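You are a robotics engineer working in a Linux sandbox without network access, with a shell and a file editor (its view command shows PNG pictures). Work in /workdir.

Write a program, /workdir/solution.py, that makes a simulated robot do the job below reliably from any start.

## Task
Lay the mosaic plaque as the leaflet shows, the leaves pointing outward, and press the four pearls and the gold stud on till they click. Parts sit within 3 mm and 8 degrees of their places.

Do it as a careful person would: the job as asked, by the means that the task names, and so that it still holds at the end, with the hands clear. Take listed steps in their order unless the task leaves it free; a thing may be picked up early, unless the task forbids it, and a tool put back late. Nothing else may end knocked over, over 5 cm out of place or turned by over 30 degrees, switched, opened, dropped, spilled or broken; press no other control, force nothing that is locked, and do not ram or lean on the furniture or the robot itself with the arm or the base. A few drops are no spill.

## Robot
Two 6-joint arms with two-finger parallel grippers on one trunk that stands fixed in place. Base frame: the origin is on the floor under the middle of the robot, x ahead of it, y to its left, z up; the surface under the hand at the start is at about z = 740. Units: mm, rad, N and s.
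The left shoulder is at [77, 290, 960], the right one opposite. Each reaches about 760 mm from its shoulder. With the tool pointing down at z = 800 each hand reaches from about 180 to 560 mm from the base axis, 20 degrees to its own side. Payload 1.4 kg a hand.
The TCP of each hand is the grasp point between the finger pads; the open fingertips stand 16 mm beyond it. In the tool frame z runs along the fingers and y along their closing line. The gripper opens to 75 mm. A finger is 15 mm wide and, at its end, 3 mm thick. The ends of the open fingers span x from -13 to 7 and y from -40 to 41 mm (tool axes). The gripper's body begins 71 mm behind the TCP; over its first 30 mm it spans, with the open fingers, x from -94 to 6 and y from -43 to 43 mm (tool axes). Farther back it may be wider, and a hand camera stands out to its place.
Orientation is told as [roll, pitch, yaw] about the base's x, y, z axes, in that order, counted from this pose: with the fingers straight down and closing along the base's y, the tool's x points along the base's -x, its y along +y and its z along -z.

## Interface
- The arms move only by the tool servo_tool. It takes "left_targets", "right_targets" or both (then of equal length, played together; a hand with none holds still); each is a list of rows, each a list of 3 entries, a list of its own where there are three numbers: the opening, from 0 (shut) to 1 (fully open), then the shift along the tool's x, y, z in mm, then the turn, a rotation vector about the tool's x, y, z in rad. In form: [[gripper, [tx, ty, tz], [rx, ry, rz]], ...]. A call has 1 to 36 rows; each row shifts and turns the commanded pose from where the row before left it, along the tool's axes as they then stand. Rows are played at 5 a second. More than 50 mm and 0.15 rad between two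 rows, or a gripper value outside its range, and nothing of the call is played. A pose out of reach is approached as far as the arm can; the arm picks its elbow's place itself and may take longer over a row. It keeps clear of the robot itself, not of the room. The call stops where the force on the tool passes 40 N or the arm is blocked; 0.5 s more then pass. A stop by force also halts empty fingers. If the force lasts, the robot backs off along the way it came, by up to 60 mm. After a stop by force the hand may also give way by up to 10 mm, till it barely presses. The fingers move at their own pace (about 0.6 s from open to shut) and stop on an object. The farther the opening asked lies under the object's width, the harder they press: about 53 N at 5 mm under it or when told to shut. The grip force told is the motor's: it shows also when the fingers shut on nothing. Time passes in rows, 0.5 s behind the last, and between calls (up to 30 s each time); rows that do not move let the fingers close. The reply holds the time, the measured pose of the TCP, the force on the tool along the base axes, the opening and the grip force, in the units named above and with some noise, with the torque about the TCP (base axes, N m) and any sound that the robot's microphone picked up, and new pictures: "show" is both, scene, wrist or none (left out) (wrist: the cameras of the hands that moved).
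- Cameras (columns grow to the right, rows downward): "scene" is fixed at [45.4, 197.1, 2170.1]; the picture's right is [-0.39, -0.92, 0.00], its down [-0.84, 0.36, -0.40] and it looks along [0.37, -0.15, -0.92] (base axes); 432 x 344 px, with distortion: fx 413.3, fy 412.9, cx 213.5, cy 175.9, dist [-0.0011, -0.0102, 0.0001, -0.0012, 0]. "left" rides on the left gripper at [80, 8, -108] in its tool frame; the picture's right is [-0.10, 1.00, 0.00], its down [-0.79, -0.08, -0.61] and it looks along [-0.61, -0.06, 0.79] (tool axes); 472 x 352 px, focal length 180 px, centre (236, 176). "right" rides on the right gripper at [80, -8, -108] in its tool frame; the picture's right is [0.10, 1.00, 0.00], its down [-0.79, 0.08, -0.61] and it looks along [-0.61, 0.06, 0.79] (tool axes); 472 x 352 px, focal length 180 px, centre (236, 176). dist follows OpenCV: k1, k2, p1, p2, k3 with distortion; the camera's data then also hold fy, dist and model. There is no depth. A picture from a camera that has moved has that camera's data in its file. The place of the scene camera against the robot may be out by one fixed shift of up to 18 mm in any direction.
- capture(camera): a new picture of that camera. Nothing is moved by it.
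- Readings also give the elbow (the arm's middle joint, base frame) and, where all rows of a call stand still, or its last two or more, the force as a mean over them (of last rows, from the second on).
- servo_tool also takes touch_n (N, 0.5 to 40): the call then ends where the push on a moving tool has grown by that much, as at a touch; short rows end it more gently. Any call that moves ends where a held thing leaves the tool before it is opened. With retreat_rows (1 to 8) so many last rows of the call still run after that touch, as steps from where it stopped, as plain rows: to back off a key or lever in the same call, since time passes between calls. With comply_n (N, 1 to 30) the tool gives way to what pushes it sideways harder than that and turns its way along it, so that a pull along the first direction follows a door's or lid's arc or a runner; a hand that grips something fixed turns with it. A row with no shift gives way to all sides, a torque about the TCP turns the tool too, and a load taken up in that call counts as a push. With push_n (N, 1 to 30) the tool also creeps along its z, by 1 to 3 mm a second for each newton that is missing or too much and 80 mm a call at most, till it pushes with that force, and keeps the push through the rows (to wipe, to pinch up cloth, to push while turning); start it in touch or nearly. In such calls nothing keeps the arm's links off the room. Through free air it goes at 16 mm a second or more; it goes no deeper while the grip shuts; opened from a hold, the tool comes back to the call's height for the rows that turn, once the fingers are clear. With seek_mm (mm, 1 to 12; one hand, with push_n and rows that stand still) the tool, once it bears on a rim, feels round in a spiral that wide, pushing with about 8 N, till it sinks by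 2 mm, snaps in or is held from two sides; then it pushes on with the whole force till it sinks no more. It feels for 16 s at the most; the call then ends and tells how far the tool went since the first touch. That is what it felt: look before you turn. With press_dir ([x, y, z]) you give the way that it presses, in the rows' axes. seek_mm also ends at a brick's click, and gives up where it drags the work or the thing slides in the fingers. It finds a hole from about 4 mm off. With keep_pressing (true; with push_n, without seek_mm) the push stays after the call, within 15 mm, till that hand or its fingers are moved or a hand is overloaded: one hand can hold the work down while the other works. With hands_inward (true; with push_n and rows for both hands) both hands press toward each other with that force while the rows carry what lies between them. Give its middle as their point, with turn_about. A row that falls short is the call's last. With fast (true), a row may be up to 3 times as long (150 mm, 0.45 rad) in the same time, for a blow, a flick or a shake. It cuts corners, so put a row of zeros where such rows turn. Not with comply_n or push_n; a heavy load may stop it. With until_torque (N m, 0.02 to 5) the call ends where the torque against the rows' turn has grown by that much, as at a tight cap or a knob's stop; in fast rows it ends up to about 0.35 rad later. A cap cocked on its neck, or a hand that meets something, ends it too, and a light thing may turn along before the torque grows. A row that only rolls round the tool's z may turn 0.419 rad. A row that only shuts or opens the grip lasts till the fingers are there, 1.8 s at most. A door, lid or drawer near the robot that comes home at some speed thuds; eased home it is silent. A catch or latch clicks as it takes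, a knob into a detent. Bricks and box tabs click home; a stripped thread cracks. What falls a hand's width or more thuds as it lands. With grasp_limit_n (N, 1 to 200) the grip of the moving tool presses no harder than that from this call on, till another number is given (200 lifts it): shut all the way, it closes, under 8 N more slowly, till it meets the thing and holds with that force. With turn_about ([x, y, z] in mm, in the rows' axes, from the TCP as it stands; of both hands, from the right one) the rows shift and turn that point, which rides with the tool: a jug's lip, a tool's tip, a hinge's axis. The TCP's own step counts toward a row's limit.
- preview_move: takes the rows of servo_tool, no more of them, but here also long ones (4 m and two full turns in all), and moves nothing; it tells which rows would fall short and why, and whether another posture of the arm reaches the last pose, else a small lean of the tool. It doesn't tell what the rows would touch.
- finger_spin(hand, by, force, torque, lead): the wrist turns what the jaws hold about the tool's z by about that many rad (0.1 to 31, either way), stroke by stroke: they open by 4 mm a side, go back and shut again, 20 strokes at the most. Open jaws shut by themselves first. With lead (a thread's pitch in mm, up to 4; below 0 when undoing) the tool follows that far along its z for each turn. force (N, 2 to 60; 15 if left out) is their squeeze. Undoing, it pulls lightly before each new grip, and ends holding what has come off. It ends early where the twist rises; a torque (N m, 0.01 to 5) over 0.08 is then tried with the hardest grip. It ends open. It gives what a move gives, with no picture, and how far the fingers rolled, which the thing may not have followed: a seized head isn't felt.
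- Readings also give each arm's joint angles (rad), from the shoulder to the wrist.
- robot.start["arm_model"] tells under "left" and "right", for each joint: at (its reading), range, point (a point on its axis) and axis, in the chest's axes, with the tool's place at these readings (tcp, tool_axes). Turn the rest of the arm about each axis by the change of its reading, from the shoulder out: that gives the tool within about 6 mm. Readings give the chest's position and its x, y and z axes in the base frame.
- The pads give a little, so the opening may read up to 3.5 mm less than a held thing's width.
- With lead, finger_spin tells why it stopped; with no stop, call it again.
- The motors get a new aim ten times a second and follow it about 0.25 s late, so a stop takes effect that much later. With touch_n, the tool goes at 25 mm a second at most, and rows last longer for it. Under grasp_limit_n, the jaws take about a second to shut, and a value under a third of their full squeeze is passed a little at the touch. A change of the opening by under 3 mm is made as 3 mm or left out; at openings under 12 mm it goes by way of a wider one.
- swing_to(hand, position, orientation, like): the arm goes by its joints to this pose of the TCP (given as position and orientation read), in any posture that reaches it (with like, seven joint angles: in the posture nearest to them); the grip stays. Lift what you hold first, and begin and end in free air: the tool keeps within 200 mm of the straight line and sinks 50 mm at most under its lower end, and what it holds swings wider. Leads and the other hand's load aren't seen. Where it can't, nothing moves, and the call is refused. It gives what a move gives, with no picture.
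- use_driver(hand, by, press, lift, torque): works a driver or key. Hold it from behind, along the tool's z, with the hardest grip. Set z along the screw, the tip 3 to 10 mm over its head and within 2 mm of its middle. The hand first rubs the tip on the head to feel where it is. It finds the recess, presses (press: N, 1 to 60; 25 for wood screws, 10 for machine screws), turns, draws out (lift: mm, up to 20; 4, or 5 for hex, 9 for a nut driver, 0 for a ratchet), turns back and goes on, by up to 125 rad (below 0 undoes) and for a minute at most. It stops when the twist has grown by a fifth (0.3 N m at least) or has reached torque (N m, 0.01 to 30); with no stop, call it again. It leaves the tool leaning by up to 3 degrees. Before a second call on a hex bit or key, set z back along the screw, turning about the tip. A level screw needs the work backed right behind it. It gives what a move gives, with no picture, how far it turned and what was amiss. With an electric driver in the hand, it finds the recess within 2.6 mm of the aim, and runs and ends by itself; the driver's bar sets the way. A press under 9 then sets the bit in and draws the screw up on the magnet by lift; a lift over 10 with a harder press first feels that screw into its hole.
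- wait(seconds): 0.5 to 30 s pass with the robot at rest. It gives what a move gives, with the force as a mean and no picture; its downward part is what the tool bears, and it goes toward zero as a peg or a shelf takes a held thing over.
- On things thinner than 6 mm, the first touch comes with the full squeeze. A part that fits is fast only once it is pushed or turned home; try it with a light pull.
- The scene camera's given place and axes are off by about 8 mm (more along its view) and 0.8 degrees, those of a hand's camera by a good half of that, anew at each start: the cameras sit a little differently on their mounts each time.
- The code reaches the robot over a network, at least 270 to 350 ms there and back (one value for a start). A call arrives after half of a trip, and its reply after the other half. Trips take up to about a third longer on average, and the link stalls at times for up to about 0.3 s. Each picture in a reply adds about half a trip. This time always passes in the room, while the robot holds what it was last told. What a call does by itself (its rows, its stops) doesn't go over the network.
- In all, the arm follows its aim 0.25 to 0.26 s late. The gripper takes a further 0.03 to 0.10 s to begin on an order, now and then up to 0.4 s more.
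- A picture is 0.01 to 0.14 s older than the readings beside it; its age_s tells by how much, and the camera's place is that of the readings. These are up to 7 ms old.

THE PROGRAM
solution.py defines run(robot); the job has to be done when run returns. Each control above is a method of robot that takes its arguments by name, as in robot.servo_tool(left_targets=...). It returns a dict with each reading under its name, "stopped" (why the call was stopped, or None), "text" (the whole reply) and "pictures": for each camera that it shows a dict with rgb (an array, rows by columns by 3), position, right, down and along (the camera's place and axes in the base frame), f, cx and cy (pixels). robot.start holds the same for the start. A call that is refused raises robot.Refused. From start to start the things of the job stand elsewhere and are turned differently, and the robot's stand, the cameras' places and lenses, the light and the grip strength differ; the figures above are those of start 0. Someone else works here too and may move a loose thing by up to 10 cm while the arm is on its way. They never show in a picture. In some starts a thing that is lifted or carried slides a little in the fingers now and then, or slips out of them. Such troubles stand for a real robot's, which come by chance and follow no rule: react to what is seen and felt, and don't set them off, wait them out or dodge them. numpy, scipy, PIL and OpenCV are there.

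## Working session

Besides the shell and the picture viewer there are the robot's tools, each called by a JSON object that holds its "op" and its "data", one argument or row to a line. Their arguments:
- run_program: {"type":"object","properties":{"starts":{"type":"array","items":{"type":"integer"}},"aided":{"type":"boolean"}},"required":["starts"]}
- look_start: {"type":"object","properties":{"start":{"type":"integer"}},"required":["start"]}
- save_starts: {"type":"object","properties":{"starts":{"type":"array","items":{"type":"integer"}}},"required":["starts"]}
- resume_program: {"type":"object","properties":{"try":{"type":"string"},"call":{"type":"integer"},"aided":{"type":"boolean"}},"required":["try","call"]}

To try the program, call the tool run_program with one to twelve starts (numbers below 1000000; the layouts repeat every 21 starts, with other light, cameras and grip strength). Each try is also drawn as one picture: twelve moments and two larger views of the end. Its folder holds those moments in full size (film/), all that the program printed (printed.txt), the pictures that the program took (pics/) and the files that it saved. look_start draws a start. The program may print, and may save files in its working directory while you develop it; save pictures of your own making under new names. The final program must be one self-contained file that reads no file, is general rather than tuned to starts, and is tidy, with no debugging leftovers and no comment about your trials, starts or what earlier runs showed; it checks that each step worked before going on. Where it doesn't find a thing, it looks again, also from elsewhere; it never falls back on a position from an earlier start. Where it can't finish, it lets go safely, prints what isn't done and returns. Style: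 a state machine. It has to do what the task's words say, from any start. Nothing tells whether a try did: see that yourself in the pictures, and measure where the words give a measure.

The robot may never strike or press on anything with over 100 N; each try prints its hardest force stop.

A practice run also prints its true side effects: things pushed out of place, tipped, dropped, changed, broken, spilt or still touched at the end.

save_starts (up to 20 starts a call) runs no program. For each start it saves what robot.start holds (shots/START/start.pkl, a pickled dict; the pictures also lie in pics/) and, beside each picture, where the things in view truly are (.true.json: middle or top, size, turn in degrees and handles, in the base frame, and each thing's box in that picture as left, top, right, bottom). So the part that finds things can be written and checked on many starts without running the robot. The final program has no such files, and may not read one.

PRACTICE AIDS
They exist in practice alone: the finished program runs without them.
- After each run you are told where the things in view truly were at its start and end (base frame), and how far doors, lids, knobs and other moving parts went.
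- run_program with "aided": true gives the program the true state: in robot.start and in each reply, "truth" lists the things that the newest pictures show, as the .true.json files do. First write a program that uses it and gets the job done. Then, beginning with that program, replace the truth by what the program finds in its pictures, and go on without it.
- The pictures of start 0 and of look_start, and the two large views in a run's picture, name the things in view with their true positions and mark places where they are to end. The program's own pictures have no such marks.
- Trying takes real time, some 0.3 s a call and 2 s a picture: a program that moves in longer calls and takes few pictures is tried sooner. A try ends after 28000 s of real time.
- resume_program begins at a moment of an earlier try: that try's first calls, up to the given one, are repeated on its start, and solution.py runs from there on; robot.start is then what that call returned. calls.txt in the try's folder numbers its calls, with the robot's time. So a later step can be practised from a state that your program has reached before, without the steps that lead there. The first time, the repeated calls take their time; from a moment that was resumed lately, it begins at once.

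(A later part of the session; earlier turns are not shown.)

```bash
cd /workdir; ls; ls runs | tail -30; wc -l src/*.py; cat build.sh
```

```text
__pycache__
build.sh
dev
exp
g.pkl
held.pkl
pics
runs
shots
solution.py
src
src_v23
start0
truth.txt
v
019_start2
019_start3
019_start5
020_start0
020_start2
020_start3
020_start5
021_start2
021_start5
022_start0
023_start21
023_start22
023_start28
023_start30
023_start33
023_start37
024_start22
024_start33
025_start24
025_start25
025_start27
025_start29
025_start31
025_start32
025_start34
025_start36
025_start38
025_start40
025_start43
025_start54
    77 src/a_math.py
   119 src/b2_parts.py
   101 src/b_shape.py
   255 src/c_fit.py
    61 src/d_kin.py
   211 src/e_world.py
   190 src/f_arm.py
   158 src/g_find.py
   240 src/h_scout.py
   195 src/i_plan.py
   527 src/j_job.py
  2134 total
#!/bin/sh
# usage: build.sh [extra files]
cat src/a_math.py src/b_shape.py src/b2_parts.py src/c_fit.py src/d_kin.py src/e_world.py src/f_arm.py src/g_*.py $(ls src/[h-z]_*.py 2>/dev/null) "$@" > solution.py
python3 -m py_compile solution.py
```

```bash
cd /workdir; cat src/j_job.py
```

```text
# ---------------------------------------------------------------------------
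# The job
# ---------------------------------------------------------------------------

ORDER = ("lattice", "pearl", "pegged", "daisy", "leaf", "clover", "stud")
PARKING = {"left": pose((300, 430, 930), leaning(0, 0)), "right": pose((300, -430, 930), leaning(0, 0))}
SURVEY = {"left": ((560, 340), (440, 460), (400, 300), (290, 130)),
          "right": ((280, -20), (290, -200), (330, -370), (470, -350), (470, -120), (610, -60), (630, -210), (620, -370))}
# Finger gap, distance, swing and lean of the looks at the base that calibrate an arm.
CALIBRATION = ((75, 330, 0, 0.1), (30, 270, 0.7, 0.1), (60, 260, -0.7, 0.35), (20, 230, 0, 0.55), (45, 260, 0, -0.1))
SEARCH_POINTS = np.array([(x, y) for y in (-400, -240, -80, 90, 260, 430, 560) for x in (290, 460, 630)], float)
SEARCH_LOOKS = 70
# How far above its seat a part stops if it misses the hole or the pegs.
RIMS = {"lattice": PEG_HEIGHT, **dict.fromkeys(TILE_COLOURS, LATTICE_HEIGHT), **dict.fromkeys(CAP_COLOURS, 7.0)}
# Below these heights it has found its way in.
DEPTHS = {"lattice": 7.0, **dict.fromkeys(TILE_COLOURS, 2.2), **dict.fromkeys(CAP_COLOURS, 5.0)}
GRIP_FORCES = {"lattice": 40, **dict.fromkeys(TILE_COLOURS, 25), **dict.fromkeys(CAP_COLOURS, 45)}
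# Steps in the hand's axes by which a held part may be off, or may have slipped.
NUDGES = np.array([(0, 0, 0, 0, 0, 0), (1, 0, 0.8, 0, 0, 0), (-1, 0, -0.8, 0, 0, 0), (0, 0, 0, 0, 0, 0.04), (0, 0, 0, 0, 0, -0.04)])
SLIPS = np.array([(x, 0, z, 0, turn, 0) for x in (-4, 0, 4) for z in (-2.5, 0, 2.5, 5) for turn in (-0.3, -0.15, 0, 0.15, 0.3)])
# A part is circled over its seat, out to these radii, till it drops in; later tries shift and turn it a little.
SPIRAL = np.minimum(np.arange(1, 20) / 14, 1)[:, None] * np.c_[np.cos(0.8 * np.arange(1, 20)), np.sin(0.8 * np.arange(1, 20))]
SPIRAL_RADII = {"lattice": 0.0, **dict.fromkeys(TILE_COLOURS, 3.2), **dict.fromkeys(CAP_COLOURS, 2.2)}
INSERT_TRIES = ((0, 0), (0, 0.014), (0, -0.014), (-1.5, 0), (1.5, 0))
CAP_TRIES = ((0, 0), (-1.8, 0), (1.8, 0), (0, 0))
MOST_FAILURES = 24
PRESS_FORCES = (12, 16, 20, 23)


class Seat:
    """A place of the plaque, given on the part that carries it."""

    def __init__(self, world, kind, carrier, position, turns):
        self.world, self.kind, self.carrier = world, kind, carrier
        self.offset, self.turns = pose(position), np.array(turns)
        self.done = False
        self.votes = self.delay = 0.0
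        self.checks = 0

    @property
    def pose(self):
        return self.world.find(self.carrier).pose @ self.offset


def all_seats(world):
    quarters = HEADINGS[::8]
    seats = [Seat(world, "lattice", "base", (0, 0, 0), quarters)]
    seats += [Seat(world, "pearl", "base", (*peg, LATTICE_HEIGHT), HEADINGS) for peg in PEGS]
    seats += [Seat(world, kind, "lattice", (x, y, 0), [np.arctan2(y, x)] if kind == "leaf" else quarters)
              for kind, cells in CELLS.items() for x, y in cells]
    return seats + [Seat(world, "stud", "lattice", (0, 0, KNOB_HEIGHT), HEADINGS)]


class Load(Thing):
    """A part in the fingers; grip is its pose in the hand's axes."""

    def __init__(self, kind, grip, width, skew=0.0):
        super().__init__(kind, grip)
        self.grip, self.width = grip, width
        self.doubt = self.spread((1.0, 0.6, 0.8, 0.025, 0.04, 0.04))
        self.skew, self.score, self.failures = skew, 0.0, 0

    def spread(self, steps):
        """The covariance, in the part's axes, of independent steps in the hand's axes about the pinch."""
        shared = twist_map(inverse(self.grip) @ pose(PINCH)) * steps * np.repeat([1, min(1, 50 / self.shape.radius)], 3)
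        return shared @ shared.T

    def slipped(self, step):
        return pose(PINCH) @ step_pose(step) @ pose(-PINCH) @ self.grip


def raised(place, height):
    return pose(UP * height) @ place


def viewpoint(arm, point, distance, swing, lean, stretched=False):
    """The reachable hand pose that comes nearest to the wished view of a point."""
    bearing = np.arctan2(*(point - SHOULDERS[arm.side])[1::-1])
    options = np.array(np.meshgrid(distance * np.array([1, 1.15, 1.35, 1.6]), swing + np.array([0, -0.3, 0.3, -0.6, 0.6, -1, 1]),
                                   np.radians(np.arange(-30, 46, 5)), (-0.33, -0.5, -0.65))).reshape(4, -1).T
    hands = np.array([pose(point, leaning(tilt, bearing + off)) @ pose(-apply(arm.mount, far * unit(np.array([0, slope, 1]))))
                      for far, off, tilt, slope in options])
    costs = np.abs(options - (distance, swing, lean, -0.33)) @ (0.008, 1, 1, 2)
    if stretched:
        costs += 8 * (arm.world.rough_joints(arm.side, hands @ arm.mount)[:, 2] + 1)
    costs[(arm.room(hands) < (0.03 if stretched else 0.1)) | (hands[:, 2, 3] < point[2] + 42)] = np.inf
    if np.isinf(costs.min()):
        raise Trouble(f"the {arm.side} arm has no view of {point.round()}")
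    return hands[np.argmin(costs)]


class Job:
    """The state machine: each state is a method that returns the next one."""

    def __init__(self, robot):
        self.world = World()
        self.scout = Scout(self.world)
        self.arms = {side: Arm(robot, side, self.world) for side in SHOULDERS}
        self.seats = all_seats(self.world)
        self.arm = self.arms["right"]
        self.kind = self.thing = self.seat = self.dropped = None
        self.searches = self.sweeps = self.failures = self.replans = 0
        self.inspected = False

    def run(self):
        state = self.calibrate
        while state:
            state = self.step(state)

    def step(self, state):
        try:
            return state()
        except (Trouble, ValueError, cv2.error) as trouble:
            print(f"{state.__name__}: {trouble}")
            return None if state == self.finish else self.recover

    # Moving and looking

    def use(self, arm):
        if arm is not self.arm:
            self.travel(PARKING[self.arm.side], picture=False, settle=False)
            self.arm = arm

    def lowest(self, hand):
        low = hand_points(self.arm, hand, self.arm.gap)[:, 2].min()
        load = self.arm.load
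        return min(low, apply(hand @ load.grip, load.shape.vertices)[:, 2].min()) if load else low

    def travel(self, goal, picture=True, settle=True):
        """Go to a hand pose by way of a height that clears what stands in between."""
        arm, start = self.arm, self.arm.hand
        ends = arm.polar(start), arm.polar(goal)
        way = np.array([arm.from_polar(values) for values in np.linspace(*ends, 30)])
        width = 45 + (arm.load.shape.radius if arm.load else 0)
        swept = np.zeros(GROUND.shape[:2], np.uint8)
        for points in (way[:, :3, 3], (way @ arm.mount)[:, :3, 3]):
            cv2.polylines(swept, [np.int32(ground_cells(points)).T[:, ::-1]], False, 1, int(2 * width / GROUND_STEP))
        ceiling = self.scout.heights()[swept > 0].max() + (14 if arm.calibrated else 60)
        above = [self.over(hand, ceiling - self.lowest(hand)) for hand in (start, goal) if self.lowest(hand) < ceiling - 3]
        return arm.move(*above, goal, picture=picture, settle=settle)

    def over(self, hand, height):
        """A hand pose over the given one, drawn back if the arm is near the end of its reach."""
        arm = self.arm
        hands = np.array([arm.from_polar(arm.polar(hand) + (0, shift, height, 0, 0, 0)) for shift in (0, -8, 8, -16, 16, -30)])
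        return hands[np.argmax(arm.room(hands) > 0.02)]

    def study(self, view, focus=None):
        if self.arm.load:
            if not self.holding():
                raise Trouble(f"the {self.kind} has left the fingers")
            (self.check_cap if self.kind in CAP_COLOURS else self.check_load)(view)
        self.scout.study(view, focus)
        return view

    def look(self, point, distance=230, swing=0.0, lean=0.1, focus=None):
        return self.study(self.travel(viewpoint(self.arm, point, distance, swing, lean)), focus)

    def holding(self):
        return self.arm.gap > 0.55 * self.arm.load.width

    def load_fit(self, view, steps, slack):
        """The best fit of the part in the fingers, from guesses at these steps off its place."""
        load, hand = self.arm.load, view.camera @ inverse(self.arm.mount)
        load.pose = hand @ load.grip
        others = [(shape, place, 1) for shape, place, _ in self.scout.surroundings(view, load)]
        fits = [fit_pose([(view, load.shape)], hand @ load.slipped(step), slack, FINE, others, 2, load.pose) for step in steps]
        return min(fits, key=lambda fit: fit.misfit)

    def check_cap(self, view):
        """A glossy cap shows too poorly in the fingers to be measured finely, so only a plain slip counts."""
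        load = self.arm.load
        still = self.load_fit(view, NUDGES[:1], load.spread((0.3, 0.3, 0.3, 0.01, 0.01, 0.01)))
        if still.misfit > 0.3:
            fit = self.load_fit(view, SLIPS[2::5], load.spread((2, 0.5, 3, 0.02, 0.08, 0.02)))
            if fit.score > 0.75 and fit.misfit < still.misfit - 0.18:
                load.grip = load.grip @ inverse(load.pose) @ fit.pose

    def check_load(self, view):
        """Measure how the part sits in the fingers, and look wider if it seems to have slipped."""
        load = self.arm.load
        doubt = load.doubt + load.spread((0.3, 0.15, 0.3, 0.004, 0.015, 0.008))
        wide = load.spread((4, 1, 4, 0.08, 0.25, 0.2))
        fit = self.load_fit(view, NUDGES, 4 * doubt + load.spread((1, 0.5, 1, 0.02, 0.04, 0.04)))
        if fit.score < max(HELD_SCORE[load.kind], load.score - 0.15):
            far_fit = self.load_fit(view, SLIPS, wide)
            if far_fit.misfit < fit.misfit - 0.05:
                fit, doubt = far_fit, wide
        load.score = fit.score
        if fit.score < HELD_SCORE[load.kind]:
            return
        soften = np.linalg.inv(np.eye(6) + fit.information @ fit_bias(view, load, 2.0))
        information = soften @ fit.information
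        pull = soften @ (fit.information @ pose_step(inverse(load.pose) @ fit.pose) + fit.pull)
        if pull @ np.linalg.solve(information + information @ doubt @ information + 1e-6 * np.eye(6), pull) > 25:
            doubt = wide
        load.doubt = np.linalg.inv(information + np.linalg.inv(doubt))
        load.grip = load.grip @ step_pose(load.doubt @ pull)

    def miss(self, goal):
        """By how many mm the hand is off a pose."""
        error = pose_step(inverse(goal) @ self.arm.hand)
        lever = self.arm.load.shape.radius if self.arm.load else 20
        return max(np.linalg.norm(error[:3]), lever * np.linalg.norm(error[3:]) / 1.5)

    def servo(self, goal, tolerance, tries, focus):
        """Move and look till the hand stands at the pose that goal() gives."""
        for _ in range(tries):
            self.study(self.arm.move(goal(), picture=True), focus)
            if self.miss(goal()) < tolerance:
                break

    def seated(self, height=0.0, shift=(0, 0), yaw=0.0):
        """The hand's pose at which its load is this far above the seat, shifted and turned in the seat's axes."""
        return self.seat.pose @ flat_pose(*shift, height, self.turn + yaw) @ inverse(self.arm.load.grip)

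    def load_offset(self):
        return pose_step(inverse(self.seat.pose @ flat_pose(0, 0, 0, self.turn)) @ self.arm.hand @ self.arm.load.grip)

    def loose(self):
        return [thing for thing in self.world.things if thing.kind == self.kind and not thing.placed]

    def stack(self):
        return [thing for thing in self.world.things if thing.placed or thing.kind == "base"]

    def nearest_arm(self, point):
        return min(self.arms.values(), key=lambda arm: np.linalg.norm(point - SHOULDERS[arm.side]) - 80 * (arm is self.arm))

    def open_seats(self):
        kind = next((kind for kind in ORDER for seat in self.seats if seat.kind == kind and not seat.done), None)
        return [seat for seat in self.seats if seat.kind == kind and not seat.done]

    def planner(self, kind):
        seats = [seat for seat in self.seats if seat.kind == kind and not seat.done]
        for seat in seats:
            seat.delay = (700 - seat.pose[0, 3]) / 200
        return Planner(self.arms.values(), self.scout, kind, seats)

    # States

    def calibrate(self):
        """Each arm learns its errors from a few looks at the base, and then looks over its side of the table."""
        for arm in self.arms.values():
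            self.use(arm)
            for gap, distance, swing, lean in CALIBRATION:
                base = self.world.find("base")
                point = base.position if base else np.array([450, 100, TABLE + BASE_HEIGHT])
                arm.opening = gap
                view = self.travel(viewpoint(arm, point, distance, swing, lean))
                arm.find_fingers(view)
                if len(arm.finger_views) == 1:
                    self.world.observe_mount(arm.side, arm.mount, (1, 1, 1.5, 0.01, 0.01, 0.01))
                    view.camera = self.world.camera(arm.side, view.joints)
                self.study(view)
            arm.opening = FULL_GAP
            self.study(self.travel(viewpoint(arm, point, 260, 0, 0.1, stretched=True)))
            arm.calibrated = True
            for point in SURVEY[arm.side]:
                self.look(np.r_[point, TABLE + BOARD])
        return self.choose

    def choose(self):
        """Pick the part for the next step, and the hand and the grasp for it."""
        seats = self.open_seats()
        if not seats:
            return self.finish
        self.kind = seats[0].kind
        if self.dropped is not None:
            return self.find_dropped
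        if self.kind == "stud" and not self.inspected:
            return self.inspect
        if not self.loose():
            return self.search
        things = {thing: -thing.trust - 50 * self.scout.on_plaque(thing) for thing in self.loose()}
        cost, self.thing, arm, self.grasp_pose, self.width = self.planner(self.kind).pick(things, 2 * max(self.failures - 1, 0))
        if np.isinf(cost):
            self.scout.forget(self.thing)
            raise Trouble(f"no grasp for the {self.kind}")
        self.use(arm)
        return self.approach

    def find_dropped(self):
        """Look round the place where a part was last let go or lost, since it may lie in the way."""
        point, self.dropped = self.dropped, None
        self.use(self.nearest_arm(point))
        self.arm.opening = FULL_GAP
        for distance, swing in ((190, 0), (190, 0.7), (260, -0.7)):
            if any(np.linalg.norm(thing.position - point) < 60 for thing in self.loose()):
                break
            self.look(point, distance, swing)
        return self.choose

    def search(self):
        """Look closer at what might have been the missing part, then all over the table from new angles."""
        leads = np.array([point for kind, point in self.scout.leads if kind == self.kind]).reshape(-1, 3)
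        self.searches += 1
        if self.searches > SEARCH_LOOKS:
            return self.finish
        if len(leads) and self.searches % 3:
            near = np.linalg.norm(leads[:, None] - leads, axis=2) < 30
            point, distance = leads[near[np.argmax(near.sum(1))]].mean(0), 185
        else:
            self.sweeps += 1
            points = SEARCH_POINTS[np.argsort(SEARCH_POINTS[:, 1] * (-1 if self.kind in ("lattice", "pearl") else 1))]
            point, distance = np.r_[points[self.sweeps % len(points)], TABLE + BOARD], 300 if self.kind == "lattice" else 225
        self.use(self.nearest_arm(point))
        self.arm.opening = FULL_GAP
        self.look(point, distance, (0, 0.5, -0.5)[self.searches % 3])
        self.scout.leads = [lead for lead in self.scout.leads if np.linalg.norm(lead[1] - point) > 30]
        return self.choose

    def approach(self):
        """Look at the part from just above its grasp, and plan anew if it is not as it seemed."""
        arm, thing, planned = self.arm, self.thing, self.thing.pose
        arm.opening = min(self.width + GRASP_ROOM, FULL_GAP)
        view = self.study(self.travel(self.over(thing.pose @ self.grasp_pose, 40)), thing)
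        self.replans += 1
        if self.replans < 4 and self.kind in CAP_COLOURS and thing in self.world.things and self.scout.review(view, thing):
            return self.choose
        if thing.last_view is not view:
            self.scout.forget(thing)
            self.replans = 0
            raise Trouble(f"the {self.kind} is not where it was")
        change = pose_step(inverse(planned) @ thing.pose)
        moved = np.linalg.norm(change[:3]) > 3.5 or np.linalg.norm(change[3:]) > 0.12
        return self.choose if moved and self.replans < 4 else self.grasp

    def grasp(self):
        arm, thing, self.replans = self.arm, self.thing, 0
        self.servo(lambda: thing.pose @ self.grasp_pose, 2.2, 3, thing)
        if thing not in self.world.things:
            raise Trouble(f"the {self.kind} has gone out of sight")
        miss = apply(arm.hand, PINCH) - apply(thing.pose @ self.grasp_pose, PINCH)
        if miss[2] > (2.2 if self.kind in CAP_COLOURS else 3.5):
            self.scout.obstacles += [apply(arm.hand, rings[0]) for rings in finger_rings(arm.gap)]
            raise Trouble(f"the fingers do not get down beside the {self.kind}")
        if np.linalg.norm(miss) > 5:
            raise Trouble(f"the hand does not get to the {self.kind}")
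        grip = inverse(arm.hand) @ thing.pose
        self.world.remove(thing)
        self.dropped = middle_of(thing)
        if self.kind == "lattice" and not self.scout.on_plaque(thing):
            self.scout.obstacles.append(apply(thing.pose, np.c_[square(LATTICE_SIDE), np.zeros(4)]))
        view = arm.grip(0, self.over(arm.hand, 22), GRIP_FORCES[self.kind])
        if arm.gap < self.width - 8:
            raise Trouble(f"the grasp missed the {self.kind}")
        pinched = apply(grip @ self.grasp_pose, PINCH)
        tipped = self.kind in CAP_COLOURS and tilt_of(thing.pose) > 0.25
        arm.load = Load(thing.kind, pose((0, -pinched[1], 0)) @ grip, arm.gap, float(tipped))
        self.dropped = None
        self.study(view)
        return self.carry

    def carry(self):
        """Take the part over its seat, or to a free spot if it needs another grasp first."""
        arm = self.arm
        cost, self.seat, goal = self.planner(self.kind).put(arm, arm.load.failures > 1)
        if np.isinf(cost):
            raise Trouble(f"no place for the {self.kind}")
        if self.seat is None:
            self.station = goal
            return self.set_down
        self.turn, carrier = goal, self.world.find(self.seat.carrier)
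        view = self.study(self.travel(self.seated(RIMS[self.kind] + 13)))
        return self.insert if carrier.last_view is view else self.find_plaque

    def find_plaque(self):
        carrier = self.world.find(self.seat.carrier)
        for swing in (0, 0.6, -0.6):
            view = self.look(carrier.position, 300, swing)
            if carrier.last_view is view or self.scout.relocate(view, carrier):
                return self.carry
        raise Trouble("the plaque is not to be seen")

    def insert(self):
        """Lower the part with a light, trembling hand, again and again till it sinks below the rim that could stop it."""
        arm, rim, carrier = self.arm, RIMS[self.kind], self.world.find(self.seat.carrier)
        arm.heard = ""
        for attempt, (shift, yaw) in enumerate(CAP_TRIES if self.kind in CAP_COLOURS else INSERT_TRIES):
            if attempt or self.kind not in TILE_COLOURS or self.miss(self.seated(rim + 13)) > 2.5:
                self.servo(lambda: self.seated(rim + 5), 2.2, 2, carrier)
            self.lower(attempt, shift, yaw)
            self.world.loosen(self.stack(), (0.8, 0.8, 0, 0, 0, 0.006))
            if self.load_offset()[2] > rim / 2 - 1.3:
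                self.study(arm.capture(), carrier)
            if self.load_offset()[2] < DEPTHS[self.kind]:
                return self.press if self.kind in CAP_COLOURS else self.release
        arm.load.failures += 1
        raise Trouble(f"the {self.kind} does not go in")

    def lower(self, attempt, shift, yaw):
        arm, rim = self.arm, RIMS[self.kind]
        centre = shift * unit(arm.mount[:3, 3] * (1, 0, 0) @ arm.hand[:3, :3].T @ self.seat.pose[:3, :2])

        def pushing(height, at=0):
            return arm.bearing(self.seated(height, centre + at, yaw), -1.5 * UP)

        radius = SPIRAL_RADII[self.kind] + 0.3 * attempt
        spiral = [(pushing(rim - 0.5, radius * point), 1) for point in SPIRAL] if radius else []
        arm.glide((arm.joints_for(self.seated(rim + 1.5, centre, yaw)), 3), (pushing(rim - 0.5), 4), *spiral,
                  (pushing(rim - 6), 5 if radius else 12), *[(pushing(2), 6)] * (rim > 8), tremble=0.7)

    def press(self):
        """Push the cap straight down, harder and harder, till it is heard to snap."""
        arm = self.arm

        def snapped():
            return arm.heard.rfind("snap") > arm.heard.rfind("pop")

        for force in PRESS_FORCES:
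            if snapped():
                break
            arm.glide((arm.bearing(self.seated(), -force * UP), 4), tremble=0.3)
        arm.glide((arm.bearing(self.seated(), -3 * UP), 5), tremble=0)
        if not snapped():
            arm.load.failures += 1
            raise Trouble(f"the {self.kind} did not click on")
        return self.release

    def release(self):
        """Let go, and look whether the part sits in its place."""
        seat, carrier = self.seat, self.world.find(self.seat.carrier)
        offset = seat.offset @ flat_pose(0, 0, 0, self.turn)
        self.searches = 0
        if self.kind == "lattice":
            view = self.let_go()
            carrier.shape = COVERED_BASE
            lattice = self.world.add("lattice", carrier.pose @ offset, (1.5, 1.5, 3, 0.03, 0.03, 0.02))
            self.study(view)
            error = pose_step(inverse(carrier.pose @ offset) @ lattice.pose)
            seat.done = lattice.placed = lattice.last_view is view and np.abs(error * (1, 1, 1, 80, 80, 80)).max() < 2.5
            if not seat.done:
                raise Trouble("the lattice does not sit on the base")
            self.world.tie(lattice, carrier, offset, (0.4, 0.4, 0.2, 0.002, 0.002, 0.004))
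        else:
            seat.done, seat.votes, self.scout.laid[seat] = True, 0.0, offset
            view = self.study(self.let_go())
            if self.kind in TILE_COLOURS:
                seat.votes = self.scout.sits(view, seat)
                self.verify([seat], seat.pose[:3, 3])
        self.failures = 0
        return self.choose

    def verify(self, seats, point):
        """Look at laid tiles from several sides till each is seen flat in its cell; one that is not has to be laid anew."""
        for swing in (0, 0.7, -0.7):
            unsure = [seat for seat in seats if -1.5 < seat.votes < 1]
            if unsure:
                self.arm.opening = FULL_GAP
                view = self.look(point, 175, swing)
                for seat in unsure:
                    seat.votes += self.scout.sits(view, seat)
        for seat in seats:
            seat.checks += 1
            if seat.votes < 0.7 * (1 - seat.checks):
                seat.done, self.inspected, self.dropped = False, False, seat.pose[:3, 3] + 8 * UP
                del self.scout.laid[seat]
                raise Trouble(f"a {seat.kind} tile does not sit in its cell")

    def let_go(self):
        arm, opening = self.arm, self.arm.gap + GRASP_ROOM
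        arm.load = None
        try:
            return arm.grip(opening, self.over(arm.hand, 45))
        except Trouble:
            return arm.grip(opening, self.over(arm.hand, 45))

    def set_down(self):
        """Put the part on the table, to grasp it anew."""
        arm = self.arm
        self.study(self.travel(raised(self.station, TABLE + 12 - self.lowest(self.station))))
        arm.glide((arm.bearing(raised(self.station, TABLE - self.lowest(self.station)), -2 * UP), 8))
        self.dropped = apply(arm.hand @ arm.load.grip, arm.load.shape.middle)
        self.study(self.let_go())
        return self.choose

    def recover(self):
        """Rise from whatever went wrong, and go on with the part if it is still in the fingers."""
        arm = self.arm
        self.failures += 1
        if self.failures >= MOST_FAILURES:
            return self.finish
        if arm.load:
            arm.play([arm.aim] * 4)
        if arm.load and not self.holding():
            self.dropped = np.r_[apply(arm.hand, PINCH)[:2], TABLE + BASE_HEIGHT]
            arm.load = None
        if not arm.load:
            arm.grip(max(arm.gap + GRASP_ROOM, 30))
        if arm.hand[2, 3] < TABLE + 90:
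            self.study(arm.move(self.over(arm.hand, 30), picture=True))
        if not arm.load:
            return self.choose
        arm.load.failures += 1
        return self.carry

    def inspect(self):
        """Look all tiles over once more before the stud goes on."""
        seats = [seat for seat in self.seats if seat.kind in TILE_COLOURS]
        for seat in seats:
            seat.votes = 0.5 * (seat.votes >= 1)
        self.inspected = True
        self.verify(seats, self.world.find("lattice").position)
        return self.choose

    def finish(self):
        """Let go of what is still held, take the hand away, and tell what is not done."""
        arm = self.arm
        try:
            if arm.load:
                arm.play(arm.course(raised(arm.hand, TABLE - self.lowest(arm.hand)), pace=5), touch_n=8)
        except Trouble:
            pass
        try:
            if arm.load:
                self.let_go()
            self.travel(PARKING[arm.side], picture=False, settle=False)
        except Trouble as trouble:
            print(trouble)
        missing = [seat.kind for seat in self.seats if not seat.done]
        print("Not laid: " + ", ".join(missing) if missing else "The plaque is laid.")


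def run(robot):
    Job(robot).run()
```

```bash
cd /workdir; ls runs/025_start24 runs/025_start24/film; cat dev/n.sh; cat dev/hooks.py; for r in runs/025_*; do echo $r $(grep -c -i snap $r/notes.txt) $(grep -c -i pop $r/notes.txt); done
```

```text
runs/025_start24:
calls.txt
film
film.png
log.pkl
notes.txt
pics
printed.txt
solution.py

runs/025_start24/film:
00_0s.png
01_45s.png
02_98s.png
03_153s.png
04_235s.png
05_369s.png
06_531s.png
07_821s.png
08_972s.png
09_1143s.png
10_1413s.png
11_1638s.png
#!/bin/sh
# compact notes of a run: n.sh RUN [from] [to]
f=$(ls -d /workdir/runs/*$1 | tail -1)/notes.txt
grep -v "  load\|! stops so far" $f | awk -v a=${2:-0} -v b=${3:-99999} '($1+0>=a && $1+0<=b) || $1 !~ /^[0-9]+$/' | sed -E 's/ +/ /g; s/\[ /[/g; s/ t=[0-9]+//; s/hand out of reach, approached as far as the arm can: row [0-9]+ //; s/; the commanded pose is now the measured one//; s/ stops so far: [0-9]+//' | awk '$2==">"{ if ($3=="choose") printf "\n%s %s:", $1, $5; else printf " %s%s%s", substr($3,1,6), $4=="l"?"<":">", $1; next} {printf " {%s}", $0}' | cut -c1-${W:-700}; echo


# ---- development hooks ----
import pickle, time, traceback, base64, zlib, io
np.set_printoptions(precision=2, suppress=True, linewidth=200)
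LOG = dict(calls=[], notes=[], views=[], states=[])
class Spy:
    def __init__(s, robot): s.robot, s.start, s.Refused = robot, robot.start, robot.Refused; LOG['start'] = robot.start
    def __getattr__(s, name):
        def call(**kw):
            try: r = getattr(s.robot, name)(**kw)
            except s.Refused as e: LOG['calls'].append((name, kw, str(e))); raise
            LOG['calls'].append((name, kw, r))
            extra = [l for l in r['text'].split('\n') if not l.startswith(('left_', 'right_', 'chest', 't:', 'head pan', 'left joints', 'right joints', 'picture', 'stops so far')) and l.strip()]
            if extra: note('!', *extra)
            return r
        return call
def note(*a):
    LOG['notes'].append('%d ' % len(LOG['calls']) + ' '.join('%.2f' % x if isinstance(x, float) else str(x) for x in a))
def dump_job(job):
    class P(pickle.Pickler):
        def persistent_id(s, o):
            if isinstance(o, Spy): return 'robot'
            if isinstance(o, View): return 'none'
            if isinstance(o, Shape): return next((k for k in SHAPES if SHAPES[k] is o), 'covered' if o is COVERED_BASE else 'none')
            if isinstance(o, type) and o.__name__ in globals() and globals()[o.__name__] is o and o.__module__ == __name__: return 'class ' + o.__name__
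            if isinstance(o, dict) and 'text' in o: return 'reply'
    b = io.BytesIO(); P(b).dump(job); return zlib.compress(b.getvalue())
def load_job(data, robot):
    class U(pickle.Unpickler):
        def persistent_load(s, k):
            return globals()[k[6:]] if k.startswith('class ') else {'robot': robot, 'none': None, 'covered': COVERED_BASE, 'reply': robot.start, **SHAPES}[k]
    return U(io.BytesIO(zlib.decompress(data))).load()
_study = Job.study
def study(self, view, *a, **k):
    arm = view.arm; load = arm.load; before = load and load.grip; r = _study(self, view, *a, **k)
    LOG['views'].append(dict(call=len(LOG['calls']), side=arm.side, state=LOG['states'][-1][1], camera=view.camera, mount=arm.mount, gap=view.gap, tint=np.median(arm.tints[:12], 0),
        parts=[(t.kind, t.pose, t.last_view is view) for t in self.scout.parts()], load=load and (load.kind, load.grip, load.__dict__.setdefault('taken', before))))
    if load: note('  load %.2f' % load.score, pose_step(inverse(load.taken) @ load.grip) * [1, 1, 1, 57, 57, 57])
    return r
Job.study = study
_move = Arm.move
def move(self, *hands, **k):
    self.wanted = hands[-1]; return _move(self, *hands, **k)
Arm.move = move
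def off(self): return (self.load_offset() * [1, 1, 1, 57, 57, 57]).round(1)
_lower = Job.lower
def lower(self, attempt, *a):
    h = off(self); _lower(self, attempt, *a); note('lower', attempt, off(self)[[0, 1, 2, 5]])
Job.lower = lower
_sits = Scout.sits
def sits(self, view, seat):
    LAST.clear(); r = _sits(self, view, seat)
    if LAST:
        f = min(LAST[1:], key=lambda f: f.misfit); d = inverse(self.laid_poses()[seat]) @ f.pose
        note('sits', seat.kind[:2], r, '%.0f/%.0f z%.1f t%.0f' % (100 * f.score, 100 * LAST[0].score, d[2, 3], 57 * tilt_of(d)))
    return r
Scout.sits = sits
LAST = []; _fit_pose = fit_pose
def fit_pose(*a, **k):
    LAST.append(_fit_pose(*a, **k)); del LAST[:-10]; return LAST[-1]
STOP_AT = None
def drive(self, state=None):
    state = state or self.calibrate
    while state:
        LOG['states'].append((len(LOG['calls']), state.__name__, dump_job(self) if state.__name__ in ('choose', 'insert', 'press') else None))
        note('>', state.__name__, self.arm.side[0], getattr(self, 'kind', None), 't=%.0f' % self.arm.reply['t'])
        if STOP_AT and STOP_AT(self, state.__name__): break
        state = self.step(state)
_print = print
def print(*a):
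    note('PRINT', *a); _print(*a)
RESUME = None
def FIX(job): pass
def run(robot):
    t0 = time.process_time(); spy = Spy(robot)
    try:
        job = load_job(base64.b64decode(RESUME[1]), spy) if RESUME else Job(spy)
        FIX(job)
        drive(job, getattr(job, RESUME[0]) if RESUME else None)
    except Exception: note(traceback.format_exc()); print(traceback.format_exc()[-600:])
    print('calls %d views %d cpu %.0f' % (len(LOG['calls']), len(LOG['views']), time.process_time() - t0))
    pickle.dump(LOG, open('log.pkl', 'wb')); open('notes.txt', 'w').write('\n'.join(LOG['notes']) + '\n')
runs/025_start24 5 0
runs/025_start25 5 0
runs/025_start27 5 0
runs/025_start29 5 0
runs/025_start31 5 0
runs/025_start32 5 0
runs/025_start34 5 0
runs/025_start36 5 0
runs/025_start38 5 0
runs/025_start40 5 0
runs/025_start43 5 0
runs/025_start54 5 0
```

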